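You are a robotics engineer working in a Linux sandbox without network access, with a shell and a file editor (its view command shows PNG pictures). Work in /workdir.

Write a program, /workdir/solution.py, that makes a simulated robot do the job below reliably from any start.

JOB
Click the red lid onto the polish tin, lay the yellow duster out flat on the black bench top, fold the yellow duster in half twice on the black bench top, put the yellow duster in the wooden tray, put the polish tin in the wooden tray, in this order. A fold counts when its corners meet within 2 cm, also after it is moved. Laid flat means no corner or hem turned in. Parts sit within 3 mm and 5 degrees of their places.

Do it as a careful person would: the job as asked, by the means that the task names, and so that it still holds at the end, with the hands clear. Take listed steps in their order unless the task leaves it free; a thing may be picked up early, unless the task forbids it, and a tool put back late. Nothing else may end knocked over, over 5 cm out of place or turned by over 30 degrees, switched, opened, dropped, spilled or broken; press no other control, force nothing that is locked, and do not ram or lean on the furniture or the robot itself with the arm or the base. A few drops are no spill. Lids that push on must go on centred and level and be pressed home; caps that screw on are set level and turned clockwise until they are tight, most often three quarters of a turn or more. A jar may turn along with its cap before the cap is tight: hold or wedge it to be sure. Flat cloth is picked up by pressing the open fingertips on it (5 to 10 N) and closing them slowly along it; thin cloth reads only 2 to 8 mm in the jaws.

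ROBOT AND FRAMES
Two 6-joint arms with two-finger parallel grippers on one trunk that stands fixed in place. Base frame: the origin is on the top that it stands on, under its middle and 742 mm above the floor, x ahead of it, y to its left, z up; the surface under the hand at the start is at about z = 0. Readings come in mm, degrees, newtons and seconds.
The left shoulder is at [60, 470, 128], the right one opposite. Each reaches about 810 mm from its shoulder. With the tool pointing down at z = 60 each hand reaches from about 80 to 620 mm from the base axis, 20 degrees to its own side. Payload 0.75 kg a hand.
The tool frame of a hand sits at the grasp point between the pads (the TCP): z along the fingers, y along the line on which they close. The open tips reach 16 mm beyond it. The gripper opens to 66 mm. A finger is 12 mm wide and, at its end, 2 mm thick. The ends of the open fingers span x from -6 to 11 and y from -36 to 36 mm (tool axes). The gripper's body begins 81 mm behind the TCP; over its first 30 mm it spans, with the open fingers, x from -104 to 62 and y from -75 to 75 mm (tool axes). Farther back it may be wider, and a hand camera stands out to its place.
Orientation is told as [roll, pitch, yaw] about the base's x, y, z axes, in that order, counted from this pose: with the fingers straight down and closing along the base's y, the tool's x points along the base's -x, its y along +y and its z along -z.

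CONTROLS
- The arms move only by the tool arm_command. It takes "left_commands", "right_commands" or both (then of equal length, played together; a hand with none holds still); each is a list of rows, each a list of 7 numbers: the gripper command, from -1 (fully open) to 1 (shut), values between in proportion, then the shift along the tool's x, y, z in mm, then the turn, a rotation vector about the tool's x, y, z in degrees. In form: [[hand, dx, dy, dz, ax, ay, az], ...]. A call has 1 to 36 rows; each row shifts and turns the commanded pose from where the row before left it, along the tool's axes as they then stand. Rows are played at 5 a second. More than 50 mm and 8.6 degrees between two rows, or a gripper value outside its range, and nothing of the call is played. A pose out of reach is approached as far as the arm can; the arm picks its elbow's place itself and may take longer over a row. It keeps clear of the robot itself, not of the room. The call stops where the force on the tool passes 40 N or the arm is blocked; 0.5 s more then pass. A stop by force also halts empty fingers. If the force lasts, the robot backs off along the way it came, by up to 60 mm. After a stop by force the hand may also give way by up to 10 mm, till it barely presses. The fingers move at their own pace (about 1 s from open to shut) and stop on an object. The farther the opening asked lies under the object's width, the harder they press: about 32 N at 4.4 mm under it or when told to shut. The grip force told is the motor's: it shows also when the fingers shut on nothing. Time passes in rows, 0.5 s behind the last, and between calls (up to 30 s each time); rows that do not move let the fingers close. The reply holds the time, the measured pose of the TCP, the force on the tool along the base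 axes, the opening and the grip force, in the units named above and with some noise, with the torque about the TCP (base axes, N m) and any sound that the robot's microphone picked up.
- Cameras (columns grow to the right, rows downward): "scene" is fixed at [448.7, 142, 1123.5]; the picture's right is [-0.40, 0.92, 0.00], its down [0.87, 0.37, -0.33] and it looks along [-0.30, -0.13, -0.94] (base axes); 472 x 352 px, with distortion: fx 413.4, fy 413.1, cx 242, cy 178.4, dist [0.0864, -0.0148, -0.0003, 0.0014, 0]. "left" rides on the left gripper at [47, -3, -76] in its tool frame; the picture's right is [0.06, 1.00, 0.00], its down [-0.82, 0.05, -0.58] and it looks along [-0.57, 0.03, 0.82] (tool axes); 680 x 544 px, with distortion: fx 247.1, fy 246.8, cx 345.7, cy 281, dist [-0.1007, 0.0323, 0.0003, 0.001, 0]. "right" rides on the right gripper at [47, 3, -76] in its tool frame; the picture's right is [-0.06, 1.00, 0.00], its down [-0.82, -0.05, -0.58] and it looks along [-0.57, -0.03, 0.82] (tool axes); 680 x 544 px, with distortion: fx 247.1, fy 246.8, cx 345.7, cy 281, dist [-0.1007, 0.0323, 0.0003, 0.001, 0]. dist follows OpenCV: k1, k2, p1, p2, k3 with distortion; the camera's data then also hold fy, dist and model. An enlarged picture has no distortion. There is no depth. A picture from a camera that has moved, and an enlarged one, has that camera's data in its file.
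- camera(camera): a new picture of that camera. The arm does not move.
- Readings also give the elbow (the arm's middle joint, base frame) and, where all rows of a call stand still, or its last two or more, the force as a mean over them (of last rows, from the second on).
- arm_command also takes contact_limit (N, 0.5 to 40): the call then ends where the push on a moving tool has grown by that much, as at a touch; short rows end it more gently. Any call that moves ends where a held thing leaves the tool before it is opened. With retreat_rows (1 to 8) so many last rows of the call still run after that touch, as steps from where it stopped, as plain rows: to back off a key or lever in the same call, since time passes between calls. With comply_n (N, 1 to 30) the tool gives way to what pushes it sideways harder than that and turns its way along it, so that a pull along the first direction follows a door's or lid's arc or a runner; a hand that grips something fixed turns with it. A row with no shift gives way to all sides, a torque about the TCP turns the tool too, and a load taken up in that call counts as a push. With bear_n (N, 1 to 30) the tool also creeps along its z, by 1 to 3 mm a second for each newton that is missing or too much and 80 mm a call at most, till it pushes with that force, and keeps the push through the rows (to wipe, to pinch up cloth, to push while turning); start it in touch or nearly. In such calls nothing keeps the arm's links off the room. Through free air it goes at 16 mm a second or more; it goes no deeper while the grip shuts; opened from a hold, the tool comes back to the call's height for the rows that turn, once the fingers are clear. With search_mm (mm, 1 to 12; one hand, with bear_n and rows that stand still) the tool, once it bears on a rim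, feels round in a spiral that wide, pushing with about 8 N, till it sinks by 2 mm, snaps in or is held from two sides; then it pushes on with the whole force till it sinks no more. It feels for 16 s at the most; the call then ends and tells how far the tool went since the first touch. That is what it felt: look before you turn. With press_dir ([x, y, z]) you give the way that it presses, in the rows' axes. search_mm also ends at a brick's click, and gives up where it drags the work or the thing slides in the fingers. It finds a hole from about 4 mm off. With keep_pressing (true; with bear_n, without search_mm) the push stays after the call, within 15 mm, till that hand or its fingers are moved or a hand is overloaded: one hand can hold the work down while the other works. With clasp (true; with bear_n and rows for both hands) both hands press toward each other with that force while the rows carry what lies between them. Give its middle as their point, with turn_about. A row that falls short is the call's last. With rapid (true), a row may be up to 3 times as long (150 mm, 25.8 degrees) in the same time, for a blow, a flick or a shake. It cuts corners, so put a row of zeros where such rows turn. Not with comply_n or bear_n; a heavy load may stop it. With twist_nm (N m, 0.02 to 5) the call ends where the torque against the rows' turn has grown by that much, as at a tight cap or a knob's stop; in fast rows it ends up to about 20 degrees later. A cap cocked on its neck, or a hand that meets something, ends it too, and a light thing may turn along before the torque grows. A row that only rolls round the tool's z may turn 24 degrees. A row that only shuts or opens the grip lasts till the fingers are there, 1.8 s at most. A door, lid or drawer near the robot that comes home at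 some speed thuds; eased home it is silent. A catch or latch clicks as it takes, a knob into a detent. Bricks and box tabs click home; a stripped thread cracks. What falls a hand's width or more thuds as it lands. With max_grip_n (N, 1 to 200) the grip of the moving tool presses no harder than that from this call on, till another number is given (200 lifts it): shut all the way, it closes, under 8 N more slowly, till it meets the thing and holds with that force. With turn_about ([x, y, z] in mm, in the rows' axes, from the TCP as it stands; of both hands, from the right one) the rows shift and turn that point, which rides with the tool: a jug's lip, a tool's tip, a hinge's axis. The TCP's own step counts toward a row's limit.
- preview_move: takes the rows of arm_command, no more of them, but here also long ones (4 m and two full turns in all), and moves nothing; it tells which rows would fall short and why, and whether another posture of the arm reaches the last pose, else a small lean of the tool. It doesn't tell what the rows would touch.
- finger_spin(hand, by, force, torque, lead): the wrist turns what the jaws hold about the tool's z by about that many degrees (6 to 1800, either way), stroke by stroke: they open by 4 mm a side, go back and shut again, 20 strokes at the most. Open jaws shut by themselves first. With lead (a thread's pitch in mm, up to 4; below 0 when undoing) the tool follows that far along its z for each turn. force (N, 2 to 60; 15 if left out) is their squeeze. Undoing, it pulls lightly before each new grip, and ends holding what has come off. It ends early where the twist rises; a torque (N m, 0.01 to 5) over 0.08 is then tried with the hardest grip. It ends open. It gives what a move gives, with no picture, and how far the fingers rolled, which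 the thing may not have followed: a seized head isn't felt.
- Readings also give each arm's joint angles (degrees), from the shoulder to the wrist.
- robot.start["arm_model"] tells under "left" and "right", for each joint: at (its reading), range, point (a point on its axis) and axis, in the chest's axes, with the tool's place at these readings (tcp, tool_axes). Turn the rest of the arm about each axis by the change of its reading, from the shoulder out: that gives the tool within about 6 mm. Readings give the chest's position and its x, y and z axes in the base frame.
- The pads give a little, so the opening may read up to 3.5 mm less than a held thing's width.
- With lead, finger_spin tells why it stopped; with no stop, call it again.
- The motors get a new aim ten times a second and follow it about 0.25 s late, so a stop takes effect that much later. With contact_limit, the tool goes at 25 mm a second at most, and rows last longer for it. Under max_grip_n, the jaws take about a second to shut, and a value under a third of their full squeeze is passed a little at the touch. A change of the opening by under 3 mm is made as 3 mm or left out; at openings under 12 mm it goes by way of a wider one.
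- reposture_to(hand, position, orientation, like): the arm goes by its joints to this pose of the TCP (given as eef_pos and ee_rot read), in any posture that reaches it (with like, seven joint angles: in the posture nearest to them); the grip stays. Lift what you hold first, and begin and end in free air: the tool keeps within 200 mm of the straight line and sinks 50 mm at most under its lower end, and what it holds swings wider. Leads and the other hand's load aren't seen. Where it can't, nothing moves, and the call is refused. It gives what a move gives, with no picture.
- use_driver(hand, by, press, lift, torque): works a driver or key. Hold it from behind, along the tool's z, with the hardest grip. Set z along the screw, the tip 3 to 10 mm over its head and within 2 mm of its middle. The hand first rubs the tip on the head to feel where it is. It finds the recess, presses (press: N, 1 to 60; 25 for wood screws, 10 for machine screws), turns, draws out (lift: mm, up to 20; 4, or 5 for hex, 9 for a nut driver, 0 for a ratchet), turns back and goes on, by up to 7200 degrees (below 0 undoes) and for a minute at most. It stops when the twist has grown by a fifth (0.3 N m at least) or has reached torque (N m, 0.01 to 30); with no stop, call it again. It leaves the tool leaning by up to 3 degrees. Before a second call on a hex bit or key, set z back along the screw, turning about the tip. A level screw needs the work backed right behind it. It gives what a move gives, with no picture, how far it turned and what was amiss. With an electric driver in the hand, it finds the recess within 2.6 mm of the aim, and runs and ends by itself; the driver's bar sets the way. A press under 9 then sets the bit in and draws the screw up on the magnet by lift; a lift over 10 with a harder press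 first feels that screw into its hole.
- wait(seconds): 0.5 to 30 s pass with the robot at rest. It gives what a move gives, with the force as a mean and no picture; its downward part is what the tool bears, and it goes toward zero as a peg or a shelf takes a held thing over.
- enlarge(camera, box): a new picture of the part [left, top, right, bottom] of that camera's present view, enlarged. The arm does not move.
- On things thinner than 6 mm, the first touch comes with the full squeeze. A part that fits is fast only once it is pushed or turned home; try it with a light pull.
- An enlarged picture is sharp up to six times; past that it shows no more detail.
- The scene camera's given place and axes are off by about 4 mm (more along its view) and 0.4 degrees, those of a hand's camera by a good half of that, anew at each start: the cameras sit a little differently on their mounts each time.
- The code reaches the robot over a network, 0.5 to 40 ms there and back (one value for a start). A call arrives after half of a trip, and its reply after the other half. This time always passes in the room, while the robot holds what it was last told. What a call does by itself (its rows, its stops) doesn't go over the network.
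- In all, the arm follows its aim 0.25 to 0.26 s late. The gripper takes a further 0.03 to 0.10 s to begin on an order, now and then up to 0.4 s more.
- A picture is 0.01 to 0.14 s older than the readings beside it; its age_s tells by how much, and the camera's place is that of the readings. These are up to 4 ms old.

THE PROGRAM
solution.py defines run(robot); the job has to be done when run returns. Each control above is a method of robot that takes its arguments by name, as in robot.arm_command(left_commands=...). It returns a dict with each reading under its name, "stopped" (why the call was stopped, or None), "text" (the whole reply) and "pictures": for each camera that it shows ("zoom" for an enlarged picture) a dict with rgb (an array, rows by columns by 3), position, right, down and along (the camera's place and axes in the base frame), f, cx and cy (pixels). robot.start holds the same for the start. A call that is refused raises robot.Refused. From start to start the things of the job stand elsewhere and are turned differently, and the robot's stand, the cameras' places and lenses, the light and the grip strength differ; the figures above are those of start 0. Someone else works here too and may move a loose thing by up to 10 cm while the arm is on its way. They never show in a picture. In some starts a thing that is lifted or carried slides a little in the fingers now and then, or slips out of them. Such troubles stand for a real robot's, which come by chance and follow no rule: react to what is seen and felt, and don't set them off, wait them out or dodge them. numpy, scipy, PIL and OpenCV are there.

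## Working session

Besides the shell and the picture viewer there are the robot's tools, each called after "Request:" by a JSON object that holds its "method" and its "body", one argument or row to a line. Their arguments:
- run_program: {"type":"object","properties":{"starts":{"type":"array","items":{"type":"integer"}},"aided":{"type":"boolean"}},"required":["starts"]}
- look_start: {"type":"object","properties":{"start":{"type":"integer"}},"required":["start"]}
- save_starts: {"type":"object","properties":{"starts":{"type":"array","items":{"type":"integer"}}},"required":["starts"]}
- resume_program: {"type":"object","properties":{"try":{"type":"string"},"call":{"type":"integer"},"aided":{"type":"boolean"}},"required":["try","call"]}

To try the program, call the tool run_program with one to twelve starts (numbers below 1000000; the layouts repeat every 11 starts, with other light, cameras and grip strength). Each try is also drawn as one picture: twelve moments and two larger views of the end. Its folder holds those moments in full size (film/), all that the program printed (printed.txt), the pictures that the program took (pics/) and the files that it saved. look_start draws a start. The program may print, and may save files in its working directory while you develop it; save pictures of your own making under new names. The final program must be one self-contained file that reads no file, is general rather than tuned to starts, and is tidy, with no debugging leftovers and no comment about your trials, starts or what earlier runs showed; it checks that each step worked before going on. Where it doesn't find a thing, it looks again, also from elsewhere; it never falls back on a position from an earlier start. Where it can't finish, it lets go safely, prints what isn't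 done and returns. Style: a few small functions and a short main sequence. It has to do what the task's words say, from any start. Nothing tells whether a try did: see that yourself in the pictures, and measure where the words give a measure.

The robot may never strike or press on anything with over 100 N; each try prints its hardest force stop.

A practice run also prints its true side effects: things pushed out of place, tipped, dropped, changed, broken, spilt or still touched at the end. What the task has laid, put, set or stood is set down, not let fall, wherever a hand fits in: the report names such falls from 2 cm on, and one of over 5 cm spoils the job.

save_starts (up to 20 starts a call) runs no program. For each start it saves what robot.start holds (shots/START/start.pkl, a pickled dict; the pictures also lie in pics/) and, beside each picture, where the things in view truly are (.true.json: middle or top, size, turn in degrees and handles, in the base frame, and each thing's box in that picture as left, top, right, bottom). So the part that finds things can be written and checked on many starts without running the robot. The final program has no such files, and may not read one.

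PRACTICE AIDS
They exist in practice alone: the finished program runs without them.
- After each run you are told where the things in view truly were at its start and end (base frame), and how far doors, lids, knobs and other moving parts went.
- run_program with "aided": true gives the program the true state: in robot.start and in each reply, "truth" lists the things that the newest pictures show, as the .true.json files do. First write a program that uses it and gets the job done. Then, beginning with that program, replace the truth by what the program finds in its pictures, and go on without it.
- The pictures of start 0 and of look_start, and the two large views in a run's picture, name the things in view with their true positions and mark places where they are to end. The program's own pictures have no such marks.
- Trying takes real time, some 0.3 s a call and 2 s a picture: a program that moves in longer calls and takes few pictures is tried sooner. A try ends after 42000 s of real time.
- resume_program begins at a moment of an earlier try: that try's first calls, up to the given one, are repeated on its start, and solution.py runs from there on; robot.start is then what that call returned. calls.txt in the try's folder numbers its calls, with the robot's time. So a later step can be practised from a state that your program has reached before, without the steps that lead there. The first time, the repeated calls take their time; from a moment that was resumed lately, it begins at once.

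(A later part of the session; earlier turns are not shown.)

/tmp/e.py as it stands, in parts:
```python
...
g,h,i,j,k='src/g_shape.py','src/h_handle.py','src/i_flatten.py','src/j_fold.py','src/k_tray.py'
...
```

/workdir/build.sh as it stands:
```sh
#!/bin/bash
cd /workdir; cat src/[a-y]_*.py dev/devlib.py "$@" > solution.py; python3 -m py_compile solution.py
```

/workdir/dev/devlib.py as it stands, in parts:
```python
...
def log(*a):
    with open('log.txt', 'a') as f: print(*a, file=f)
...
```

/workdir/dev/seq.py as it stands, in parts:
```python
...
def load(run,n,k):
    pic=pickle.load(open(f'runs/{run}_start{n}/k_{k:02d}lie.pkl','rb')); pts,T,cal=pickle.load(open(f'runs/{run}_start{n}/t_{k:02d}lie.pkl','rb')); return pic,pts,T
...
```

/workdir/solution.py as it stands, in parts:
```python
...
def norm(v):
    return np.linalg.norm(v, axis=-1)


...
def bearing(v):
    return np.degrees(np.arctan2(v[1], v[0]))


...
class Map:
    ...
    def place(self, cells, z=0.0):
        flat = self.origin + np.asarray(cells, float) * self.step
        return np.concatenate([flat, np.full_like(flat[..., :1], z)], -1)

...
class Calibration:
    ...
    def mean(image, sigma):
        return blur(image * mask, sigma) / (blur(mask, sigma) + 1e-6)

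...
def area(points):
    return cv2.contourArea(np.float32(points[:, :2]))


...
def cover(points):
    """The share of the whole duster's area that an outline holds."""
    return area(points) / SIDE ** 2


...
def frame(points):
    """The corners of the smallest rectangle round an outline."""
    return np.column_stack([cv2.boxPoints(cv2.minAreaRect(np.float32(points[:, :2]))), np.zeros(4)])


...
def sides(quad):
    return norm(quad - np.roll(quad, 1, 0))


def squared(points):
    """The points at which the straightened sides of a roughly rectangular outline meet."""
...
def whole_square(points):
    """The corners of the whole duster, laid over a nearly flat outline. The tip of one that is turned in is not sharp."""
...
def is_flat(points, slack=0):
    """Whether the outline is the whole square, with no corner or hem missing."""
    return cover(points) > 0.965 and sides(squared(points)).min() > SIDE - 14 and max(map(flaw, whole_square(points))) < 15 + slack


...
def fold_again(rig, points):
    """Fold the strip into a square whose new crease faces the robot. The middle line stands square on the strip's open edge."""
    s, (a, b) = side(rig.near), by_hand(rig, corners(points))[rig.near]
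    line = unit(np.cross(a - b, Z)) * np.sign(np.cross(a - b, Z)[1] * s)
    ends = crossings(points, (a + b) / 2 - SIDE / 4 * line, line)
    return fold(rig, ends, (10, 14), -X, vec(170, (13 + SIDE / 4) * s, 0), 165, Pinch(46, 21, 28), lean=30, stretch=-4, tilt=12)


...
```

```bash
cd /workdir; ./build.sh; cat > dev/o31.py <<'EOF'
import glob,pickle,runpy,numpy as np,sys
S=runpy.run_path('/workdir/solution.py'); globals().update({k:v for k,v in S.items() if not k.startswith('__')})
np.set_printoptions(precision=0,suppress=True,linewidth=200)
for f in sorted(glob.glob('runs/04[34]_start*/t_*lie.pkl')):
    P,T,_=pickle.load(open(f,'rb'))
    if cover(P)<0.965 or not T: continue
    C=np.array(T['own_corners']); sq=whole_square(P)
    order=[norm(C[:,:2]-c.place[:2]).argmin() for c in sq]; C=C[order]
    # true shortfall: distance of the true corner from a best-fit square
    m=C.mean(0); ang=np.angle((((C-m)@[1,1j,0])*np.exp(-1j*np.radians([bearing(c.out) for c in sq]))).sum())
    diag=[norm(C[0]-C[2]),norm(C[1]-C[3])]
    print(f[5:8],f[14:17],f[20:22],f'{cover(P):.3f}','FLAT' if is_flat(P) else '    ','short',np.array([c.short for c in sq]),''.join('s' if c.sharp else '-' for c in sq),'tip-true',np.array([ (c.tip-k)@c.out for c,k in zip(sq,C)]),'z',C[:,2],'diag',np.array(diag),'minside %.0f'%sides(squared(P)).min(),'open',T['lies_open'],'top',T['top_z'],'xmax %.0f'%P[:,0].max())
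EOF
python3 dev/o31.py; grep -h -A3 "> fold_" runs/04[3-8]_start*/log.txt | grep -E "fold_|pinch|hang" | sed -E 's/ at \[[^]]*\] closing -?[0-9]+ lean [0-9]+//g; s/\[\[.*\]\] open [0-9.]+ top [0-9.]+//' | grep -v "^<" | paste - - - | cut -c1-200 | head -80
```

```text
043 100 08 0.998 FLAT short [5. 5. 0. 7.] ssss tip-true [-9. -3.  3. -2.] z [2. 1. 1. 6.] diag [444. 436.] minside 314 open 0.98 top 9.0 xmax 389
043 100 20 0.967      short [ 6.  5. 13. 44.] sss- tip-true [-8. -4.  5. 37.] z [1. 1. 1. 1.] diag [428. 363.] minside 309 open 0.97 top 15.0 xmax 380
043 100 22 0.993      short [ 7.  0. 20.  5.] ss-s tip-true [-8. -4. 19. -2.] z [1. 4. 1. 1.] diag [406. 444.] minside 314 open 0.99 top 12.0 xmax 383
043 100 23 0.994      short [ 7.  1. 17.  5.] ss-s tip-true [-8. -4. 17. -2.] z [1. 4. 1. 1.] diag [412. 444.] minside 314 open 0.99 top 9.0 xmax 383
043 100 24 0.999      short [ 6.  0. 14.  5.] ss-s tip-true [-9. -3. 17. -2.] z [1. 4. 1. 1.] diag [416. 444.] minside 314 open 1.0 top 9.0 xmax 371
043 100 25 0.999      short [ 6.  0. 14.  4.] ss-s tip-true [-8. -3. 16. -1.] z [1. 4. 1. 1.] diag [415. 444.] minside 314 open 1.0 top 9.0 xmax 362
043 100 27 1.008      short [ 6.  1. 13. -0.] ss-s tip-true [-2. -9. 11.  3.] z [3. 1. 1. 1.] diag [416. 448.] minside 316 open 1.0 top 8.0 xmax 378
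043 100 28 1.006      short [ 7.  2. 13. -0.] ss-s tip-true [-3. -9. 11.  4.] z [3. 1. 1. 1.] diag [415. 448.] minside 315 open 1.0 top 8.0 xmax 370
043 100 29 1.005      short [ 6.  1. 13.  0.] ss-s tip-true [-2. -9. 12.  4.] z [3. 1. 1. 1.] diag [415. 448.] minside 315 open 1.0 top 8.0 xmax 370
043 100 30 0.997      short [ 6.  2. 20.  0.] ss-s tip-true [-2. -8. 11.  3.] z [3. 1. 1. 1.] diag [409. 446.] minside 312 open 1.0 top 12.0 xmax 369
043 100 32 1.000      short [11.  5. 14. -1.] ss-s tip-true [-1. -8. 12.  3.] z [1. 2. 1. 1.] diag [410. 444.] minside 314 open 1.0 top 10.0 xmax 377
043 101 07 1.008      short [ 9. -0. 12.  7.] ss-s tip-true [-1. -2. 12. -1.] z [7. 6. 1. 3.] diag [412. 441.] minside 315 open 1.0 top 10.0 xmax 382
043 101 09 1.006      short [ 3. 13. -1. 11.] s-ss tip-true [-2. 11.  0.  1.] z [3. 1. 3. 7.] diag [444. 408.] minside 314 open 1.0 top 12.0 xmax 391
043 101 11 1.011      short [ 6. 12. -1.  9.] s-ss tip-true [-2. 11. -1.  1.] z [2. 1. 1. 7.] diag [442. 411.] minside 316 open 1.0 top 10.0 xmax 388
043 101 13 1.011      short [10.  6. 12. -1.] ss-s tip-true [ 0. -3. 11. -1.] z [6. 3. 1. 1.] diag [411. 442.] minside 316 open 1.0 top 10.0 xmax 386
043 101 14 0.976      short [13.  9.  6.  1.] s-ss tip-true [-3. 11. -1.  1.] z [3. 1. 1. 6.] diag [429. 422.] minside 305 open 0.97 top 10.0 xmax 377
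043 101 15 0.982      short [ 7. 10.  6. -0.] s-ss tip-true [-2. 12. -1.  1.] z [2. 1. 1. 7.] diag [435. 422.] minside 308 open 0.98 top 10.0 xmax 379
043 102 09 0.981      short [20.  4. 27.  4.] ss-s tip-true [ 6. -5. 25.  2.] z [9. 1. 1. 1.] diag [367. 439.] minside 310 open 0.98 top 14.0 xmax 375
043 102 11 1.002      short [ 4. -3. 16.  5.] ssss tip-true [-6. -4.  2.  3.] z [1. 1. 4. 1.] diag [426. 443.] minside 315 open 0.99 top 11.0 xmax 382
043 102 12 1.005 FLAT short [ 4. -2. 15.  5.] ssss tip-true [-6. -6.  3.  3.] z [1. 1. 5. 1.] diag [429. 444.] minside 315 open 1.0 top 11.0 xmax 368
043 102 13 1.000 FLAT short [ 4.  7. 15.  5.] ssss tip-true [ -6. -13.   2.   3.] z [1. 1. 4. 1.] diag [429. 442.] minside 312 open 1.0 top 11.0 xmax 356
043 102 14 0.998      short [ 4. 16. 14.  6.] s-ss tip-true [ -6. -14.   2.   2.] z [1. 1. 4. 1.] diag [430. 435.] minside 312 open 0.99 top 14.0 xmax 345
043 102 16 0.998      short [28. -1.  8.  5.] -sss tip-true [12. -5.  1.  2.] z [1. 1. 1. 1.] diag [395. 443.] minside 313 open 0.98 top 13.0 xmax 394
043 102 18 1.014 FLAT short [ 3.  4. -0.  8.] ssss tip-true [-6. -5.  1.  1.] z [1. 1. 1. 1.] diag [446. 436.] minside 315 open 1.0 top 9.0 xmax 390
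043 102 19 1.017 FLAT short [ 3.  5. -1.  4.] ssss tip-true [-5. -6.  1.  2.] z [1. 1. 1. 1.] diag [446. 439.] minside 316 open 1.0 top 9.0 xmax 393
043 103 10 1.001      short [ 5. 12.  1.  3.] s-ss tip-true [-2.  9. -4.  1.] z [4. 1. 1. 9.] diag [444. 419.] minside 314 open 0.99 top 9.0 xmax 387
043 103 11 1.001      short [ 5. 12.  1.  3.] s-ss tip-true [-1.  9. -3.  1.] z [4. 1. 1. 9.] diag [443. 418.] minside 313 open 1.0 top 9.0 xmax 383
043 103 12 1.001      short [ 5. 11.  1.  4.] s-ss tip-true [-2. 10. -3. -0.] z [4. 1. 1. 9.] diag [443. 420.] minside 313 open 1.0 top 9.0 xmax 381
043 103 24 0.991      short [ 6.  7.  4. 11.] sss- tip-true [-2. -3. -1.  3.] z [ 7.  1.  5. 10.] diag [437. 426.] minside 311 open 0.99 top 13.0 xmax 391
043 104 16 0.986      short [ 5. -0. 34.  7.] ss-s tip-true [ 1.  1. 28. -1.] z [4. 6. 1. 8.] diag [377. 438.] minside 309 open 0.98 top 13.0 xmax 378
043 104 18 0.992      short [ 2. 35.  0.  6.] s-ss tip-true [ 2. 32. -4. -5.] z [8. 1. 6. 1.] diag [444. 376.] minside 311 open 0.99 top 10.0 xmax 388
043 104 20 0.993      short [10.  8. 34. -0.] ss-s tip-true [-5.  2. 33. -3.] z [1. 8. 1. 5.] diag [372. 438.] minside 313 open 0.99 top 10.0 xmax 392
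043 104 22 0.994      short [11.  8. 34.  0.] ss-s tip-true [-3.  2. 31. -5.] z [1. 7. 1. 5.] diag [372. 438.] minside 314 open 0.99 top 10.0 xmax 380
043 104 24 0.991      short [ 5. -2. 36.  7.] ss-s tip-true [ 1.  1. 26. -2.] z [1. 4. 1. 6.] diag [376. 440.] minside 312 open 0.99 top 10.0 xmax 389
043 104 26 0.991      short [ 2. 36.  3. 10.] s-ss tip-true [ 1. 33. -4. -4.] z [4. 1. 5. 1.] diag [442. 370.] minside 315 open 0.98 top 10.0 xmax 386
043 104 28 1.004 FLAT short [9. 5. 1. 8.] ssss tip-true [ 2.  1. -4. -5.] z [5. 1. 5. 1.] diag [437. 434.] minside 316 open 0.99 top 10.0 xmax 388
043 104 29 1.005 FLAT short [3. 5. 2. 4.] ssss tip-true [ 2.  1. -5. -5.] z [5. 1. 5. 1.] diag [442. 438.] minside 315 open 1.0 top 10.0 xmax 390
043 105 07 1.002      short [ 4.  0. 11.  6.] ss-s tip-true [-3. -1. 11. -1.] z [1. 1. 1. 9.] diag [421. 441.] minside 310 open 1.0 top 9.0 xmax 387
043 105 08 1.002      short [ 4.  0. 11.  6.] ss-s tip-true [-3. -1. 12. -1.] z [1. 1. 1. 9.] diag [421. 441.] minside 310 open 1.0 top 9.0 xmax 387
043 105 09 1.002      short [ 4.  0. 10.  6.] ss-s tip-true [-3. -1. 12. -1.] z [1. 1. 1. 9.] diag [421. 441.] minside 310 open 1.0 top 9.0 xmax 387
043 105 10 1.002      short [ 5.  0. 10.  6.] ss-s tip-true [-4. -1. 12. -1.] z [1. 1. 1. 9.] diag [421. 441.] minside 310 open 1.0 top 9.0 xmax 388
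043 105 28 1.000 FLAT short [12.  1.  5.  7.] ssss tip-true [-2. -1. -1. -4.] z [1. 1. 7. 1.] diag [430. 441.] minside 314 open 0.99 top 11.0 xmax 383
043 105 29 1.008 FLAT short [1. 8. 1. 5.] ssss tip-true [-3. -2. -1. -2.] z [2. 1. 1. 7.] diag [445. 436.] minside 315 open 1.0 top 10.0 xmax 390
043 105 30 1.008 FLAT short [1. 8. 1. 4.] ssss tip-true [-4. -2. -1. -2.] z [2. 2. 1. 7.] diag [446. 436.] minside 315 open 1.0 top 10.0 xmax 395
043 105 31 1.009 FLAT short [1. 8. 1. 4.] ssss tip-true [-3. -2. -2. -2.] z [1. 2. 1. 7.] diag [447. 436.] minside 315 open 1.0 top 11.0 xmax 396
043 106 10 0.988      short [15.  8.  0.  4.] ssss tip-true [-10.  -4.  -3.  -0.] z [3. 1. 2. 1.] diag [442. 436.] minside 310 open 0.98 top 9.0 xmax 398
043 106 11 0.983      short [ 3. 28.  9.  2.] s-ss tip-true [  0. -25.  -4.  -3.] z [1. 3. 2. 2.] diag [436. 443.] minside 312 open 0.99 top 10.0 xmax 405
043 106 13 0.985 FLAT short [13. 12.  4.  0.] ssss tip-true [-0.  1. -4. -4.] z [1. 1. 4. 2.] diag [431. 434.] minside 308 open 0.98 top 12.0 xmax 383
043 106 14 0.999 FLAT short [0. 3. 1. 4.] ssss tip-true [ 1. -4. -4.  0.] z [1. 4. 2. 1.] diag [445. 441.] minside 311 open 1.0 top 8.0 xmax 388
043 106 24 0.968      short [20.  4.  9. 18.] -sss tip-true [11. -4. -4. 14.] z [1. 3. 1. 1.] diag [409. 413.] minside 311 open 0.96 top 16.0 xmax 383
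043 106 26 0.982      short [19.  8.  9.  1.] ssss tip-true [ 1. -1. -4. -4.] z [1. 1. 1. 3.] diag [420. 441.] minside 309 open 0.99 top 15.0 xmax 386
043 106 27 0.995 FLAT short [8. 8. 5. 2.] ssss tip-true [-0. -1. -4. -3.] z [1. 1. 1. 4.] diag [435. 439.] minside 310 open 0.99 top 12.0 xmax 383
043 106 28 1.001 FLAT short [1. 5. 1. 8.] ssss tip-true [-0. -4. -4.  0.] z [2. 1. 3. 1.] diag [445. 436.] minside 313 open 1.0 top 11.0 xmax 384
043 106 29 1.002 FLAT short [1. 5. 1. 7.] ssss tip-true [ 1. -4. -3.  1.] z [2. 1. 4. 1.] diag [445. 436.] minside 313 open 1.0 top 11.0 xmax 387
043 107 11 0.999 FLAT short [12.  3.  9. -2.] ssss tip-true [-5. -3.  3.  1.] z [1. 1. 8. 3.] diag [426. 445.] minside 311 open 0.99 top 10.0 xmax 386
043 107 12 0.996 FLAT short [7. 3. 2. 3.] ssss tip-true [-3.  2.  0. -5.] z [1. 7. 3. 2.] diag [439. 441.] minside 311 open 0.99 top 8.0 xmax 379
043 108 11 0.979      short [26.  4. 14. -1.] -s-s tip-true [ 8. -0. 12. -3.] z [1. 9. 1. 1.] diag [384. 443.] minside 307 open 0.97 top 15.0 xmax 386
043 108 13 0.991 FLAT short [ 9. -1.  9.  5.] ssss tip-true [-4. -1. -2. -3.] z [1. 1. 1. 8.] diag [432. 444.] minside 312 open 0.98 top 9.0 xmax 387
043 108 14 1.001 FLAT short [ 4. -0.  6.  3.] ssss tip-true [-4. -1. -2. -2.] z [1. 1. 1. 8.] diag [440. 444.] minside 311 open 1.0 top 8.0 xmax 388
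043 108 30 0.977      short [11. -1. 35. 10.] ss-s tip-true [-1. -1. 10. -3.] z [8. 6. 1. 2.] diag [390. 439.] minside 307 open 0.98 top 10.0 xmax 380
043 109 09 1.004 FLAT short [ 5. -1.  2.  7.] ssss tip-true [ 2. -2. -6.  1.] z [3. 3. 1. 6.] diag [440. 440.] minside 311 open 1.0 top 8.0 xmax 385
043 110 13 0.986 FLAT short [5. 8. 4. 8.] ssss tip-true [-6.  0.  1. -5.] z [4. 1. 1. 1.] diag [440. 432.] minside 308 open 0.98 top 11.0 xmax 390
043 110 14 1.000 FLAT short [5. 3. 3. 5.] ssss tip-true [-6. -0.  2. -5.] z [5. 1. 1. 1.] diag [440. 441.] minside 314 open 1.0 top 9.0 xmax 388
043 117 14 0.990      short [19.  9. 25. -0.] -s-s tip-true [12. -1. 13. -4.] z [1. 1. 1. 1.] diag [375. 441.] minside 309 open 0.99 top 12.0 xmax 381
043 117 17 0.984      short [-0. 44.  1.  4.] s-ss tip-true [ 0. 38. -4. -4.] z [2. 4. 1. 1.] diag [448. 363.] minside 312 open 0.98 top 12.0 xmax 387
043 117 18 0.973      short [10. 33. 13.  3.] s-ss tip-true [ 1. 26. -3. -4.] z [1. 1. 1. 3.] diag [423. 386.] minside 306 open 0.96 top 14.0 xmax 491
043 117 19 0.999 FLAT short [10. 11.  7.  0.] ssss tip-true [ 1.  0. -3. -5.] z [1. 1. 1. 1.] diag [429. 438.] minside 313 open 0.98 top 15.0 xmax 388
043 117 20 1.009 FLAT short [5. 2. 6. 0.] ssss tip-true [ 0.  0. -3. -4.] z [1. 1. 1. 1.] diag [435. 446.] minside 315 open 1.0 top 9.0 xmax 389
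044 100 12 1.001 FLAT short [5. 0. 3. 6.] ssss tip-true [-6. -2.  3. -2.] z [9. 7. 1. 5.] diag [439. 441.] minside 313 open 1.0 top 9.0 xmax 385
044 100 20 1.002 FLAT short [6. 2. 1. 8.] ssss tip-true [-8. -2.  3. -2.] z [2. 7. 1. 1.] diag [442. 438.] minside 312 open 0.99 top 9.0 xmax 383
044 101 12 1.010 FLAT short [7. 3. 1. 3.] ssss tip-true [-3. -4. -2. -0.] z [1. 1. 1. 8.] diag [441. 443.] minside 315 open 1.0 top 9.0 xmax 396
044 103 16 0.984 FLAT short [ 5.  5.  3. 12.] ssss tip-true [-3. -4. -4. -2.] z [1. 2. 1. 5.] diag [443. 433.] minside 312 open 1.0 top 9.0 xmax 387
044 103 17 0.988 FLAT short [ 5.  5.  3. 10.] ssss tip-true [-4. -5. -4. -3.] z [1. 2. 1. 4.] diag [443. 438.] minside 312 open 0.99 top 9.0 xmax 392
044 104 16 0.998 FLAT short [13.  5.  6.  0.] ssss tip-true [ 2. -1. -1. -4.] z [19.  1. 14.  7.] diag [423. 444.] minside 314 open 0.98 top 19.0 xmax 380
044 104 17 1.002 FLAT short [ 5.  5.  8. -0.] ssss tip-true [-0. -1. -2. -4.] z [13.  1. 17.  7.] diag [433. 445.] minside 314 open 0.99 top 17.0 xmax 380
044 105 24 1.003 FLAT short [10. -1.  5.  7.] ssss tip-true [-3. -1. -3.  1.] z [ 1.  4.  1. 18.] diag [435. 439.] minside 313 open 0.99 top 18.0 xmax 385
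044 106 11 0.984      short [21. 12. 11.  0.] ss-s tip-true [ 1.  0.  1. -4.] z [ 4.  1. 12.  1.] diag [410. 435.] minside 313 open 0.98 top 14.0 xmax 381
044 106 13 0.985      short [21. 15. 10. -0.] ss-s tip-true [ 1.  8.  2. -4.] z [2. 1. 9. 1.] diag [410. 425.] minside 313 open 0.98 top 15.0 xmax 383
044 106 16 0.982      short [ 4. 30.  2.  9.] sss- tip-true [ 0.  1. -4. -1.] z [ 2.  4.  1. 10.] diag [441. 405.] minside 309 open 0.98 top 15.0 xmax 385
044 106 18 0.978      short [11. 43.  1.  8.] s-s- tip-true [ 1. 24. -4. -2.] z [ 1.  1.  1. 10.] diag [435. 370.] minside 310 open 0.97 top 14.0 xmax 383
044 106 20 0.975      short [ 9. 48.  1.  8.] s-s- tip-true [ 1. 26. -4. -1.] z [ 1.  1.  1. 10.] diag [437. 364.] minside 307 open 0.95 top 19.0 xmax 382
044 106 23 0.980      short [17. 15. 34. -1.] -s-s tip-true [ 3. -1. 22. -3.] z [12.  1.  3.  2.] diag [368. 435.] minside 312 open 0.98 top 19.0 xmax 377
044 106 25 0.981      short [21. 10. 33.  0.] -s-s tip-true [ 4. -3. 20. -4.] z [11.  1.  3.  1.] diag [365. 441.] minside 314 open 0.98 top 16.0 xmax 377
044 107 09 1.002      short [12. -0. 11.  8.] ss-s tip-true [-5.  2.  5. -5.] z [ 1.  8. 11.  1.] diag [420. 440.] minside 314 open 0.99 top 11.0 xmax 384
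044 107 11 1.009      short [11. -0. 10.  7.] ss-s tip-true [-5.  1.  5. -5.] z [ 1.  8. 12.  3.] diag [424. 441.] minside 314 open 1.0 top 12.0 xmax 384
044 107 13 1.014 FLAT short [10.  3.  5. -1.] ssss tip-true [-5. -4.  3.  1.] z [ 1.  3. 11.  3.] diag [431. 446.] minside 316 open 1.0 top 11.0 xmax 382
044 107 25 1.006 FLAT short [6. 1. 0. 7.] ssss tip-true [-2.  1.  1. -3.] z [7. 1. 7. 7.] diag [439. 438.] minside 313 open 0.99 top 10.0 xmax 389
044 108 19 0.972 FLAT short [ 8. 11.  8.  9.] ssss tip-true [-9.  2. -2. -2.] z [ 1. 10.  1.  1.] diag [438. 424.] minside 309 open 0.98 top 10.0 xmax 390
044 108 20 0.974 FLAT short [ 7. 11.  8.  9.] ssss tip-true [-8.  1. -2. -3.] z [ 1. 10.  1.  1.] diag [438. 425.] minside 309 open 0.98 top 10.0 xmax 393
044 108 33 0.977 FLAT short [14.  2. 13.  9.] ssss tip-true [ 2. -3. -1. -5.] z [10.  2.  3.  5.] diag [417. 442.] minside 309 open 0.99 top 12.0 xmax 373
044 108 34 0.979 FLAT short [8. 5. 5. 8.] ssss tip-true [ 2. -3. -1. -4.] z [10.  3.  1.  6.] diag [430. 437.] minside 311 open 0.99 top 10.0 xmax 374
044 109 09 1.000 FLAT short [1. 5. 6. 1.] ssss tip-true [ 2.  1. -3. -4.] z [8. 6. 9. 3.] diag [439. 441.] minside 314 open 1.0 top 12.0 xmax 393
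044 109 21 0.996      short [14. -3.  7.  4.] -sss tip-true [ 6. -2. -3.  1.] z [10.  1.  8.  8.] diag [420. 444.] minside 313 open 0.99 top 10.0 xmax 385
044 109 23 1.005      short [ 2.  6. -0. 12.] sss- tip-true [ 1. -3. -5.  4.] z [ 1.  8.  4. 10.] diag [446. 424.] minside 316 open 1.0 top 10.0 xmax 386
044 109 25 1.006      short [ 4.  5. -1. 12.] sss- tip-true [ 2. -2. -5.  3.] z [ 2.  8.  4. 10.] diag [445. 425.] minside 315 open 0.99 top 10.0 xmax 386
044 109 27 1.005 FLAT short [14.  8.  5. -2.] ssss tip-true [ 3.  1. -2. -4.] z [10.  1.  8.  5.] diag [424. 441.] minside 315 open 1.0 top 10.0 xmax 383
044 109 28 1.010      short [ 6.  6. -1. 10.] sss- tip-true [ 1. -2. -4.  4.] z [ 1.  8.  5. 10.] diag [442. 427.] minside 313 open 1.0 top 10.0 xmax 388
044 109 30 1.008 FLAT short [10. -2.  5.  6.] ssss tip-true [ 2. -2. -2. -2.] z [7. 4. 9. 1.] diag [430. 444.] minside 314 open 1.0 top 9.0 xmax 383
044 110 09 1.002      short [ 9.  5. 12. -2.] ss-s tip-true [-5. -6.  7.  2.] z [ 1.  4. 12.  1.] diag [422. 445.] minside 313 open 1.0 top 12.0 xmax 381
044 110 11 1.003      short [15. -1.  4.  7.] -sss tip-true [ 1. -1.  2. -4.] z [12.  1.  1.  4.] diag [423. 443.] minside 312 open 1.0 top 12.0 xmax 387
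044 110 13 1.006      short [ 1.  4.  0. 13.] sss- tip-true [-7. -1.  2.  3.] z [ 3.  1.  2. 12.] diag [448. 425.] minside 312 open 0.99 top 12.0 xmax 391
044 110 15 1.006      short [ 8.  2. -2. 12.] sss- tip-true [-6. -0.  3.  4.] z [ 1.  1.  2. 13.] diag [441. 426.] minside 314 open 1.0 top 13.0 xmax 385
044 110 17 1.008      short [ 8.  2. -1. 14.] sss- tip-true [-6. -0.  1.  6.] z [ 1.  1.  2. 10.] diag [441. 423.] minside 314 open 1.0 top 10.0 xmax 388
044 110 19 1.004      short [ 6. -0. 13.  6.] ss-s tip-true [-7. -1. 10. -4.] z [ 1.  4. 10.  4.] diag [422. 443.] minside 314 open 1.0 top 10.0 xmax 383
044 117 09 0.991      short [ 4. 12.  1. 16.] sss- tip-true [-0.  1. -4.  7.] z [1. 1. 1. 1.] diag [443. 407.] minside 310 open 0.99 top 11.0 xmax 387
044 117 13 0.973      short [12. 26.  1. 34.] s-s- tip-true [-1. 13. -4. 30.] z [1. 1. 1. 1.] diag [437. 342.] minside 311 open 0.97 top 18.0 xmax 390
044 117 15 0.979      short [37.  7. 11.  0.] -sss tip-true [34.  1. -4. -4.] z [3. 5. 1. 1.] diag [367. 440.] minside 312 open 0.97 top 15.0 xmax 384
044 117 20 0.993 FLAT short [13.  9.  7.  0.] ssss tip-true [-1.  0. -3. -4.] z [1. 1. 1. 1.] diag [428. 438.] minside 310 open 0.98 top 14.0 xmax 385
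044 117 21 0.999 FLAT short [ 5. 10.  7.  1.] ssss tip-true [ 0. -0. -3. -4.] z [1. 1. 1. 1.] diag [435. 438.] minside 310 open 0.99 top 9.0 xmax 385
> fold_once t=274 .	   pinch t=295 (44, 10, 0) True left w=2.7 right w=2.1	   duster hang w=[2.8, 2.1]  pairs 9 all 311 xy 311
> fold_again t=310 .	> fold_once t=436 .	   pinch t=457 (44, 10, 0) True left w=2.4 right w=2.0
   duster hang w=[2.4, 2.2]  pairs 29 all 309 xy 309	> fold_again t=471 .	> fold_once t=504 .
   pinch t=524 (44, 10, 0) True left w=2.3 right w=2.3	   duster hang w=[2.3, 2.2]  pairs 15 all 311 xy 310	> fold_again t=539 .
> fold_once t=388 .	   pinch t=409 (44, 10, 0) True left w=2.2 right w=2.5	   duster hang w=[2.2, 2.5]  pairs 22 all 313 xy 313
> fold_again t=424 .	> fold_once t=739 .	   pinch t=755 (44, 10, 0) True left w=2.2 right w=1.7
   duster hang w=[2.2, 1.7]  pairs 31 all 310 xy 310	> fold_again t=770 .	> fold_once t=834 .
   pinch t=854 (44, 10, 0) True left w=1.7 right w=2.9	   duster hang w=[1.7, 2.6]  pairs 11 all 308 xy 308	> fold_again t=869 .
> fold_once t=285 .	   pinch t=306 (44, 10, 0) True left w=2.3 right w=2.3	   duster hang w=[2.3, 2.3]  pairs 18 all 317 xy 317
> fold_again t=321 .	> fold_once t=781 .	   pinch t=802 (44, 10, 0) True left w=2.0 right w=2.0
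   duster hang w=[1.7, 1.7]  pairs 19 all 322 xy 321	> fold_again t=817 .	> fold_once t=453 .
   pinch t=474 (44, 10, 0) True left w=2.1 right w=2.1	   duster hang w=[1.9, 1.8]  pairs 11 all 317 xy 316	> fold_again t=489 .
> fold_once t=857 .	   pinch t=878 (44, 10, 0) True left w=2.1 right w=2.1	   duster hang w=[1.8, 1.6]  pairs 16 all 318 xy 317
> fold_again t=892 .	> fold_once t=485 .	   pinch t=506 (44, 10, 0) True left w=2.0 right w=2.0
   duster hang w=[2.0, 2.0]  pairs 15 all 311 xy 310	> fold_again t=521 .	> fold_once t=434 .
   pinch t=455 (44, 10, 0) True left w=2.2 right w=2.4	   duster hang w=[1.9, 2.2]  pairs 18 all 320 xy 319	> fold_again t=470 .
> fold_once t=303 .	   pinch t=325 (44, 10, 0) True left w=2.2 right w=2.2	   duster hang w=[2.0, 2.2]  pairs 16 all 314 xy 314
> fold_again t=340 .	> fold_once t=464 .	   pinch t=485 (44, 10, 0) True left w=2.9 right w=2.2
   duster hang w=[2.9, 2.0]  pairs 10 all 314 xy 313	> fold_again t=500 .	> fold_once t=554 .
   pinch t=574 (44, 10, 0) True left w=2.0 right w=2.0	   duster hang w=[1.9, 1.9]  pairs 12 all 319 xy 319	> fold_again t=589 .
> fold_once t=377 .	   pinch t=398 (44, 10, 0) True left w=2.4 right w=1.8	   duster hang w=[2.5, 1.8]  pairs 35 all 320 xy 319
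> fold_again t=412 .	   pinch t=435 (46, 21, 28) True left w=3.1 right w=2.7	   duster hang w=[2.9, 2.7]  pairs 12 all 114 xy 96
> fold_once t=612 .	   pinch t=634 (44, 10, 0) True left w=2.0 right w=1.5	   duster hang w=[2.0, 1.5]  pairs 46 all 314 xy 312
> fold_again t=648 .	   pinch t=668 (46, 21, 28) True left w=2.2 right w=2.4	   duster hang w=[2.2, 2.4]  pairs 43 all 57 xy 39
> fold_once t=362 .	   pinch t=383 (44, 10, 0) True left w=2.0 right w=2.4	   duster hang w=[1.9, 2.4]  pairs 40 all 327 xy 326
> fold_once t=473 .	   pinch t=495 (44, 10, 0) True left w=2.5 right w=1.4	   duster hang w=[2.5, 1.4]  pairs 15 all 308 xy 308
> fold_again t=509 .	   pinch t=530 (46, 21, 28) True left w=3.4 right w=3.6	   duster hang w=[3.1, 3.6]  pairs 15 all 37 xy 25
> fold_once t=436 .	   pinch t=456 (44, 10, 0) True left w=2.3 right w=2.3	   duster hang w=[2.3, 2.3]  pairs 34 all 316 xy 316
> fold_again t=470 .	   pinch t=489 (46, 21, 28) True left w=2.0 right w=3.8	   duster hang w=[2.0, 3.8]  pairs 38 all 54 xy 53
> fold_once t=677 .	   pinch t=699 (44, 10, 0) True left w=2.6 right w=2.0	   duster hang w=[2.6, 2.0]  pairs 19 all 315 xy 315
> fold_again t=713 .	   pinch t=735 (46, 21, 28) True left w=2.0 right w=3.3	   duster hang w=[2.0, 3.3]  pairs 14 all 45 xy 45
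> fold_once t=344 .	   pinch t=364 (44, 10, 0) True left w=1.7 right w=1.7	   duster hang w=[1.7, 1.7]  pairs 59 all 327 xy 324
> fold_once t=686 .	   pinch t=707 (44, 10, 0) True left w=2.0 right w=2.0	   duster hang w=[2.0, 1.7]  pairs 50 all 319 xy 316
> fold_again t=722 .	   pinch t=744 (46, 21, 28) True left w=2.7 right w=2.7	   duster hang w=[2.7, 2.7]  pairs 40 all 57 xy 48
> fold_once t=485 .	   pinch t=506 (44, 10, 0) True left w=1.9 right w=1.9	   duster hang w=[2.2, 1.9]  pairs 24 all 315 xy 313
> fold_once t=873 .	   pinch t=890 (44, 10, 0) True left w=2.2 right w=2.4	   duster hang w=[2.4, 2.4]  pairs 38 all 322 xy 321
> fold_again t=904 .	   pinch t=926 (46, 21, 28) True left w=3.2 right w=2.7	   duster hang w=[3.2, 2.7]  pairs 45 all 64 xy 64
> fold_once t=263 .	   pinch t=285 (44, 10, 0) True left w=2.0 right w=1.5	   duster hang w=[2.0, 1.8]  pairs 40 all 330 xy 329
> fold_once t=812 .	   pinch t=828 (44, 10, 0) True left w=2.5 right w=2.0	   duster hang w=[2.5, 2.0]  pairs 61 all 319 xy 317
> fold_again t=843 .	   pinch t=866 (46, 21, 28) True left w=4.8 right w=2.8	   duster hang w=[2.5, 2.8]  pairs 47 all 80 xy 67
> fold_once t=501 .	   pinch t=522 (44, 10, 0) True left w=2.0 right w=2.3	   duster hang w=[2.0, 2.3]  pairs 23 all 321 xy 320
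> fold_again t=537 .	   pinch t=560 (46, 21, 28) True left w=3.6 right w=4.3	   duster hang w=[3.5, 4.3]  pairs 34 all 45 xy 34
> fold_once t=591 .	   pinch t=606 (44, 10, 0) True left w=1.9 right w=2.0	   duster hang w=[0.0, 1.9]  pairs 50 all 214 xy 212
> fold_once t=274 .	   pinch t=295 (47, 10, 0) True left w=2.7 right w=2.4	   duster hang w=[2.7, 2.5]  pairs 10 all 310 xy 310
> fold_again t=311 .	   pinch t=333 (46, 21, 28) True left w=4.3 right w=3.4	   duster hang w=[4.3, 3.4]  pairs 12 all 26 xy 25
> fold_once t=274 .	   pinch t=295 (47, 10, 0) True left w=2.7 right w=2.5	   duster hang w=[2.5, 2.5]  pairs 16 all 312 xy 311
> fold_again t=310 .	   pinch t=330 (46, 21, 28) True left w=2.8 right w=3.4	   duster hang w=[2.7, 3.4]  pairs 12 all 22 xy 21
> fold_once t=274 .	   pinch t=295 (47, 10, 0) True left w=2.7 right w=2.5	   duster hang w=[2.5, 2.5]  pairs 14 all 312 xy 311
> fold_again t=310 .	   pinch t=334 (46, 21, 28) True left w=2.9 right w=3.2	   duster hang w=[2.7, 3.2]  pairs 10 all 17 xy 16
```

```bash
cd /workdir; for s in 101 104 105 106 117; do echo == $s; grep -B2 -E "pinch t.* False" runs/044_start$s/log.txt | grep -E "sheet|pinch|LIE" | sed -E 's/sides=.*//' | cut -c1-220; done; diff <(sed -n '/^def press_and_shut/,/^def let_go/p' old/src_043/h_handle.py) <(sed -n '/^def press_and_shut/,/^def let_go/p' src/h_handle.py); diff old/src_043/i_flatten.py src/i_flatten.py | head -120
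```

```text
== 101
   duster LIE 9 t=288 cover=0.959 
> sheet -x twist 0 length 311 worth 2.29
   pinch t=307 (48, 11, 0) False left at [ 80.  -22.6] closing -45 lean 40 w=0.0 right at [  84.2 -268.2] closing -135 lean 16 w=3.1
== 104
   duster LIE 7 t=188 cover=0.536 
> sheet -x twist 83 length 274 worth 0.84
   pinch t=208 (48, 11, 0) False left at [337.  -27.4] closing 52 lean 0 w=2.3 right at [109.2 -49.4] closing 142 lean 28 w=0.0
   duster LIE 8 t=216 cover=0.555 
> sheet -x twist 86 length 244 worth 0.68
   pinch t=237 (51, 13, 0) False left at [331.6 -40. ] closing 49 lean 0 w=3.2 right at [117.7 -47.3] closing 139 lean 40 w=0.0
   duster LIE 13 t=346 cover=0.956 
> sheet *x twist -100 length 246 worth 1.03
   pinch t=367 (48, 11, 0) False left at [102.6 -34.2] closing -35 lean 24 w=2.3 right at [287.2   1.3] closing -125 lean 36 w=0.0
   duster LIE 25 t=670 cover=0.641 
> sheet -x twist -86 length 310 worth 2.18
   pinch t=690 (48, 11, 0) False left at [ 103.8 -219.6] closing 41 lean 40 w=0.0 right at [ 345.1 -225. ] closing 131 lean 0 w=2.3
   duster LIE 26 t=698 cover=0.638 
> sheet -x twist -86 length 234 worth 1.00
   pinch t=718 (51, 13, 0) False left at [ 115.4 -223.7] closing 41 lean 44 w=0.0 right at [ 291.1 -229.2] closing 131 lean 14 w=2.6
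   duster LIE 27 t=725 cover=0.623 
> sheet -x twist -93 length 306 worth 0.55
   pinch t=746 (54, 15, 0) False left at [ 114.3 -216.7] closing 48 lean 44 w=0.0 right at [ 334.1 -198.5] closing -132 lean 22 w=8.1
   duster LIE 28 t=753 cover=0.625 
> sheet -x twist -90 length 298 worth 0.39
   pinch t=768 (57, 11, 0) False left at [ 109.5 -212.3] closing 45 lean 40 w=0.0 right at [ 305.9 -202.6] closing -135 lean 36 w=2.9
   duster LIE 29 t=776 cover=0.650 
> sheet -x twist -77 length 267 worth 0.71
   pinch t=797 (48, 13, 0) False left at [  75.7 -210.9] closing 32 lean 32 w=0.0 right at [ 292.2 -247.7] closing 122 lean 0 w=2.9
   duster LIE 31 t=847 cover=0.693 
> sheet -x twist 91 length 275 worth 0.85
   pinch t=866 (48, 11, 0) False left at [343.1 -24.2] closing 44 lean 0 w=2.3 right at [123.9  -3.7] closing 154 lean 36 w=0.0
== 105
   duster LIE 5 t=139 cover=0.631 
> sheet -x twist -3 length 204 worth 0.54
   pinch t=154 (48, 11, 0) False left at [  74.  -140.7] closing -42 lean 46 w=3.3 right at [  80.7 -291. ] closing -132 lean 44 w=0.0
   duster LIE 6 t=161 cover=0.619 
> sheet -x twist -2 length 189 worth 0.36
   pinch t=176 (51, 13, 0) False left at [  82.2 -157.7] closing 137 lean 38 w=5.6 right at [  85.2 -290.3] closing 47 lean 36 w=0.0
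   duster LIE 7 t=184 cover=0.608 
> sheet -x twist -2 length 183 worth 0.41
   pinch t=206 (54, 15, 0) False left at [  97.9 -151. ] closing 2 lean 18 w=2.3 right at [  88.  -290.1] closing 47 lean 40 w=0.0
   duster LIE 11 t=322 cover=0.896 
> sheet -x twist 2 length 285 worth 1.37
   pinch t=338 (48, 11, 0) False left at [119.6 -76.5] closing -47 lean 22 w=2.6 right at [ 108.1 -300.6] closing -137 lean 24 w=0.0
   duster LIE 12 t=345 cover=0.896 
> sheet -x twist 6 length 266 worth 0.54
   pinch t=360 (51, 13, 0) False left at [131.5 -95.6] closing -51 lean 28 w=3.6 right at [ 107.7 -294.8] closing -141 lean 34 w=0.0
   duster LIE 13 t=368 cover=0.874 
> sheet -x twist 7 length 262 worth 0.56
   pinch t=383 (54, 15, 0) False left at [ 138.6 -112. ] closing -52 lean 36 w=2.6 right at [ 111.1 -293.5] closing -142 lean 38 w=0.0
   duster LIE 14 t=392 cover=0.849 
> sheet -x twist 4 length 183 worth 0.52
   pinch t=411 (57, 11, 0) False left at [ 125.  -180.5] closing 131 lean 40 w=3.0 right at [ 124.1 -311.7] closing 176 lean 22 w=0.0
   duster LIE 17 t=480 cover=0.773 
> sheet -x twist -95 length 288 worth 0.72
   pinch t=500 (48, 11, 0) False left at [ 116.3 -216.2] closing 50 lean 46 w=0.0 right at [ 348.2 -189.1] closing 140 lean 0 w=2.0
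== 106
> sheet -x twist -84 length 311 worth 1.23
   pinch t=233 (48, 11, 0) False left at [107.9  57. ] closing 39 lean 18 w=2.9 right at [354.4  41.4] closing 129 lean 2 w=0.4
   duster LIE 13 t=378 cover=0.985 
> sheet *x twist 89 length 311 worth 2.42
   pinch t=398 (48, 11, 0) False left at [339.5  57.5] closing -44 lean 24 w=3.1 right at [100.2  36.6] closing -154 lean 6 w=0.0
   duster LIE 20 t=560 cover=0.975 
> sheet *x twist 89 length 311 worth 2.80
   pinch t=582 (48, 11, 0) False left at [348.8  46.3] closing -44 lean 14 w=2.2 right at [98.8 33.2] closing -154 lean 10 w=0.0
   duster LIE 25 t=695 cover=0.981 
> sheet *x twist 83 length 311 worth 3.07
   pinch t=716 (48, 11, 0) False left at [342.1  72. ] closing -38 lean 20 w=2.2 right at [102.6  14.9] closing -173 lean 0 w=0.0
== 117
   duster LIE 15 t=436 cover=0.979 
> sheet *x twist 88 length 311 worth 4.16
   pinch t=457 (48, 11, 0) False left at [336.9  52.3] closing -43 lean 24 w=3.2 right at [99.3 -2.6] closing -178 lean 28 w=0.0
66,67c66,67
<     for edge in edges(points):
<         for way, weight in ((-X, 0.6 if nearly else 1.0), (X, 1.0)):
---
>     for edge in flawed_sides(points) if cover(points) > 0.97 else edges(points):
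>         for way, weight in ((-X, 0.3 if nearly else 1.0), (X, 1.0)):
83c83
<                            for spot in [pinch_spot(points, end, closing, opening, margin)] if spot is not None
---
>                            for spot in [pinch_spot(points, points[norm(points - end).argmin()], closing, opening, margin)] if spot is not None
104c104,106
<     poses = (touching(spot, aim(yaw, lean)) for lean in sorted(range(-48, 49, 6), key=abs) for yaw in outward(hand, spot) + vec(0, 45, -45, 90, -90))
---
>     if spot[0] > FRONT or any(x < FOOT[0] and abs(y) > FOOT[1] for x, y, _ in np.linspace(spot, spot + way, 20)):
>         return None
>     poses = (touching(spot, aim(yaw, lean)) for lean in sorted(range(-48, 49, 6), key=abs) for yaw in outward(hand, spot + way) + vec(0, 45, -45, 90, -90))
106c108
<                  if spot[0] < FRONT and all(has_room(p, rot, fence) and reachable(hand, p, rot) for p in (point, point + way, point - 60 * rot[:, 2])))
---
>                  if all(has_room(p, rot, fence) and reachable(hand, p, rot) for p in (point, point + way, point - 60 * rot[:, 2])))
109c111
< def corner_pulls(rig, points):
---
> def corner_pulls(points):
111,122c113,119
<     square, bend, found = whole_square(points), bends(points, 12), {}
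<     for hand, pair in by_hand(rig, square).items():
<         short = 7
<         for corner in pair:
<             out = unit(corner - square.mean(0))
<             k = (points @ out - 100 * (np.abs((points - corner) @ np.cross(out, Z)) > 16)).argmax()
<             way = corner - points[k]
<             if bend[k] < 45 or norm(way) > 55:
<                 return {}
<             option = pull(hand, points, points[k], way + 8 * out, (square.mean(0), side(hand) * Y))
<             if option and way @ out > short:
<                 short, found[hand] = way @ out, option
---
>     square, found = whole_square(points), {}
>     middle = np.mean([corner.place for corner in square], 0)
>     if all(corner.sharp and norm(corner.place - corner.tip) < 55 for corner in square):
>         for corner in sorted(square, key=flaw):
>             hand = "left" if corner.out[1] > 0 else "right"
>             option = corner.short > 10 and pull(hand, points, corner.tip, corner.place - corner.tip + 8 * corner.out, (middle, side(hand) * Y))
>             found.update({hand: option} if option else {})
129,130c126,130
<     span, middle = tips["left"] - tips["right"], sum(tips.values()) / 2
<     if span[1] < 170 or abs(span[0]) > 0.45 * span[1]:
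---
>     span, middle, s = tips["left"] - tips["right"], sum(tips.values()) / 2, side(rig.near)
>     spread = 3 + (norm(span) - span[1]) / 2
>     inward = -s * max(0, s * tips[rig.near][1] + spread + 8 - FOOT[1])
>     found = {hand: pull(hand, points, tip, vec(BACK - 10 - tip[0], inward + spread * side(hand), 0), (middle, side(hand) * Y)) for hand, tip in tips.items()}
>     if span[1] < 170 or abs(span[0]) > 0.45 * span[1] or not all(found.values()):
132,134c132
<     spread = 3 + (norm(span) - span[1]) / 2 if len(tips) == 2 else 0
<     found = {hand: pull(hand, points, tip, vec(BACK - 10 - tip[0], spread * side(hand), 0), (middle, side(hand) * Y) if spread else None)
<              for hand, tip in tips.items()}
---
>         found = {hand: pull(hand, points, tip, vec(max(BACK - 10 - tip[0], -110), 0, 0), None) for hand, tip in tips.items()}
165,166c163,164
<     pulls = tail_pulls(rig, points) if done < 2 and points[:, 0].max() > FRONT + 7 else {}
<     return pulls or (corner_pulls(rig, points) if done < 4 and cover(points) > 0.9 else {})
---
>     pulls = tail_pulls(rig, points) if done < 1 + (cover(points) > 0.7) and points[:, 0].max() > FRONT + 7 else {}
>     return pulls or (corner_pulls(points) if done < 3 and cover(points) > 0.9 else {})
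171c169
<     held, laid, drawn, misses, repeats, slid = np.zeros(3), np.zeros(3), False, 0, 0, 0
---
>     held, laid, drawn, misses, repeats, slid, near_misses = np.zeros(3), np.zeros(3), False, 0, 0, 0, 0
179c177
<         if number and is_flat(points):
---
>         if number and is_flat(points, 4 * max(0, near_misses - 2)):
180a179
>         near_misses += cover(points) > 0.98
185c184
<             held, laid, drawn = fetch(rig, survey(rig, 20), 11 - 3 * (number % 3)), np.zeros(3), False
---
>             held, laid, drawn = fetch(rig, survey(rig, 20), 15 - 4 * (number % 3)), np.zeros(3), False
188c187
<         least = 0.03 if drawn or cover(points) > 0.6 else 0.3
---
>         least = 0.03 if drawn or cover(points) > 0.6 else 0.3 if cover(points) > 0.33 else np.inf
```

```bash
cd /workdir; cat > dev/o32.py <<'EOF'
import glob,re,numpy as np
R=[]
for f in sorted(glob.glob('runs/04[0-4]_start*/log.txt')):
    prev=''
    for l in open(f):
        if 'pinch t=' in l and ('sheet' in prev or 'draw_out' in prev):
            for m in re.finditer(r'(left|right) at \[\s*(-?[\d.]+)\s+(-?[\d.]+)\s*\] closing (-?\d+) lean (\d+) w=([\d.]+)',l):
                h,x,y,c,le,w=m.groups(); st=int(f.split('start')[1].split('/')[0]); near=(h=='left')==(st%11==7)
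                sy=470 if h=='left' else -470; out=np.degrees(np.arctan2(float(y)-sy,float(x)-60))
                R.append((near,float(x),float(y),abs((float(c)-out+90)%180-90),float(le),float(w)<=0.4,'sheet' in prev,np.hypot(float(y)-sy,float(x)-60)))
        if l.startswith('>'): prev=l
R=np.array(R,float); print(len(R),R[:,5].mean())
for a,b in((0,1),(1,10),(10,20),(20,26),(26,32),(32,38),(38,50)):
    for n in(0,1):
        k=(R[:,4]>=a)&(R[:,4]<b)&(R[:,0]==n); k1=k&(R[:,1]<150); k2=k&(R[:,1]>=150)
        print('lean',a,b,'near' if n else 'far ','back',int(R[k1,5].sum()),'/',k1.sum(),' front',int(R[k2,5].sum()),'/',k2.sum())
EOF
python3 dev/o32.py; sed -n 1,100p src/a_geometry.py | grep -n -i -E "BODY|JOINT_|TIP|def aim" -A1 | head -50
```

```text
590 0.05423728813559322
lean 0 1 far  back 1 / 24  front 0 / 6
lean 0 1 near back 0 / 4  front 3 / 74
lean 1 10 far  back 1 / 12  front 1 / 17
lean 1 10 near back 0 / 1  front 0 / 10
lean 10 20 far  back 2 / 20  front 1 / 31
lean 10 20 near back 0 / 15  front 0 / 64
lean 20 26 far  back 0 / 13  front 0 / 25
lean 20 26 near back 3 / 10  front 0 / 37
lean 26 32 far  back 1 / 12  front 0 / 25
lean 26 32 near back 3 / 10  front 0 / 36
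lean 32 38 far  back 1 / 7  front 0 / 18
lean 32 38 near back 3 / 6  front 1 / 26
lean 38 50 far  back 7 / 23  front 0 / 32
lean 38 50 near back 4 / 9  front 0 / 23
18:JOINT_LOW, JOINT_HIGH = (-165, -95, 36, -165, -95, -160), (165, 66, 168, 165, 118, 160)
19-X, Y, Z = np.eye(3)
--
22:TIP = 16.0  # the fingertips reach this far beyond the tool point
23-WIDEST = 66.0
24:BODY = np.array([(x, y, z) for x in (-104, -62, -20, 20, 62) for y in (-75, -38, 0, 38, 75) for z in (-81, -130)], float)
25-
--
71:def aim(yaw, tilt=0.0, toward=None):
72-    """Fingers down with the camera looking along `yaw`, then leaned to point `toward` a bearing."""
```

```bash
cd /workdir; cat > dev/o33.py <<'EOF'
import glob,pickle,runpy,numpy as np,sys,re
S=runpy.run_path('/workdir/solution.py'); globals().update({k:v for k,v in S.items() if not k.startswith('__')})
np.set_printoptions(precision=0,suppress=True,linewidth=200)
rows=[];ims=[]
for d in sorted(glob.glob('runs/0[345][0-9]_start*')):
    try: L=open(d+'/log.txt').read()
    except: continue
    if int(d[5:8])<int(sys.argv[1]): continue
    for m in re.finditer(r'> fold_again.*?LIE (\d+)',L,re.S):
        try: P,T,_=pickle.load(open(f'{d}/t_{int(m[1]):02d}lie.pkl','rb'))
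        except: continue
        if not T or cover(P)>0.33: continue
        C=np.array(T['own_corners']); D=norm(C[:,None]-C); b=frame(P); e=np.abs(b[0]-b[1]); f=sides(b)[:2]
        fx,fy=(f[1],f[0]) if e[0]>e[1] else (f[0],f[1])
        rows.append((D.max(),d[5:8],d[14:],m[1],fx,fy,cover(P),area(P)/fx/fy,np.ptp(C,axis=0),T['top_z']))
        im=cv2.resize(cv2.imread(f'{d}/k_{int(m[1]):02d}lie.png'),(270,270)); cv2.putText(im,f'{D.max():.0f} {fx:.0f}x{fy:.0f}',(3,18),0,0.6,(255,255,255),2); ims.append((D.max(),im))
for r in sorted(rows,key=lambda r:r[0]): print('%.0f %s %s %s frame x %.0f y %.0f cover %.3f fill %.3f'%r[:8],*r[8:])
ims=[i for _,i in sorted(ims,key=lambda x:x[0])][:28]; ims+=[ims[0]*0]*(-len(ims)%7)
cv2.imwrite('/tmp/pk.png',np.vstack([np.hstack(ims[k:k+7]) for k in range(0,len(ims),7)]))
EOF
python3 dev/o33.py 40
```

```text
11 046 100 3 frame x 159 y 161 cover 0.251 fill 0.970 [9. 8. 2.] 21.0
12 041 6 8 frame x 158 y 161 cover 0.248 fill 0.961 [7. 7. 7.] 23.0
13 043 105 12 frame x 159 y 166 cover 0.255 fill 0.956 [ 6. 12.  2.] 16.0
15 044 105 26 frame x 159 y 166 cover 0.252 fill 0.942 [14.  5.  4.] 18.0
15 043 101 17 frame x 164 y 166 cover 0.249 fill 0.907 [ 5. 15.  2.] 20.0
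16 043 117 22 frame x 160 y 159 cover 0.246 fill 0.957 [10. 12.  4.] 30.0
17 043 109 11 frame x 161 y 161 cover 0.254 fill 0.964 [10. 16.  6.] 22.0
17 047 100 3 frame x 158 y 159 cover 0.246 fill 0.966 [10. 14.  1.] 20.0
18 048 100 3 frame x 159 y 170 cover 0.254 fill 0.930 [ 8. 18.  2.] 24.0
18 043 107 14 frame x 159 y 160 cover 0.250 fill 0.972 [ 9.  7. 16.] 19.0
22 043 108 16 frame x 161 y 163 cover 0.245 fill 0.925 [12. 18.  3.] 27.0
22 043 106 31 frame x 162 y 159 cover 0.253 fill 0.966 [20. 14.  2.] 25.0
24 043 102 21 frame x 164 y 167 cover 0.259 fill 0.931 [10. 21.  8.] 20.0
30 043 110 16 frame x 165 y 178 cover 0.266 fill 0.892 [19. 23.  5.] 19.0
32 043 100 10 frame x 167 y 183 cover 0.264 fill 0.852 [22. 30.  2.] 30.0
34 044 110 21 frame x 164 y 171 cover 0.261 fill 0.921 [30.  9. 13.] 23.0
37 044 108 36 frame x 159 y 178 cover 0.264 fill 0.921 [ 9. 35. 10.] 22.0
44 044 103 19 frame x 169 y 178 cover 0.270 fill 0.886 [30. 34.  1.] 22.0
45 043 103 14 frame x 158 y 181 cover 0.265 fill 0.915 [34. 27. 10.] 22.0
45 044 107 27 frame x 169 y 166 cover 0.244 fill 0.861 [19. 42. 10.] 36.0
53 044 104 19 frame x 172 y 171 cover 0.274 fill 0.914 [41. 43. 25.] 26.0
58 044 100 22 frame x 161 y 185 cover 0.255 fill 0.844 [33. 48.  4.] 28.0
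78 044 109 32 frame x 167 y 207 cover 0.280 fill 0.802 [23. 75. 15.] 30.0
81 043 104 31 frame x 173 y 186 cover 0.260 fill 0.799 [36. 72.  9.] 27.0
98 043 105 33 frame x 192 y 189 cover 0.292 fill 0.794 [44. 89.  8.] 28.0
117 044 100 14 frame x 200 y 196 cover 0.292 fill 0.737 [ 59. 103.   5.] 35.0
121 043 106 16 frame x 211 y 195 cover 0.301 fill 0.722 [ 83. 106.   2.] 32.0
154 042 6 2 frame x 214 y 196 cover 0.295 fill 0.694 [ 65. 144.  12.] 41.0
155 043 103 26 frame x 208 y 201 cover 0.305 fill 0.717 [ 72. 137.  14.] 32.0
```

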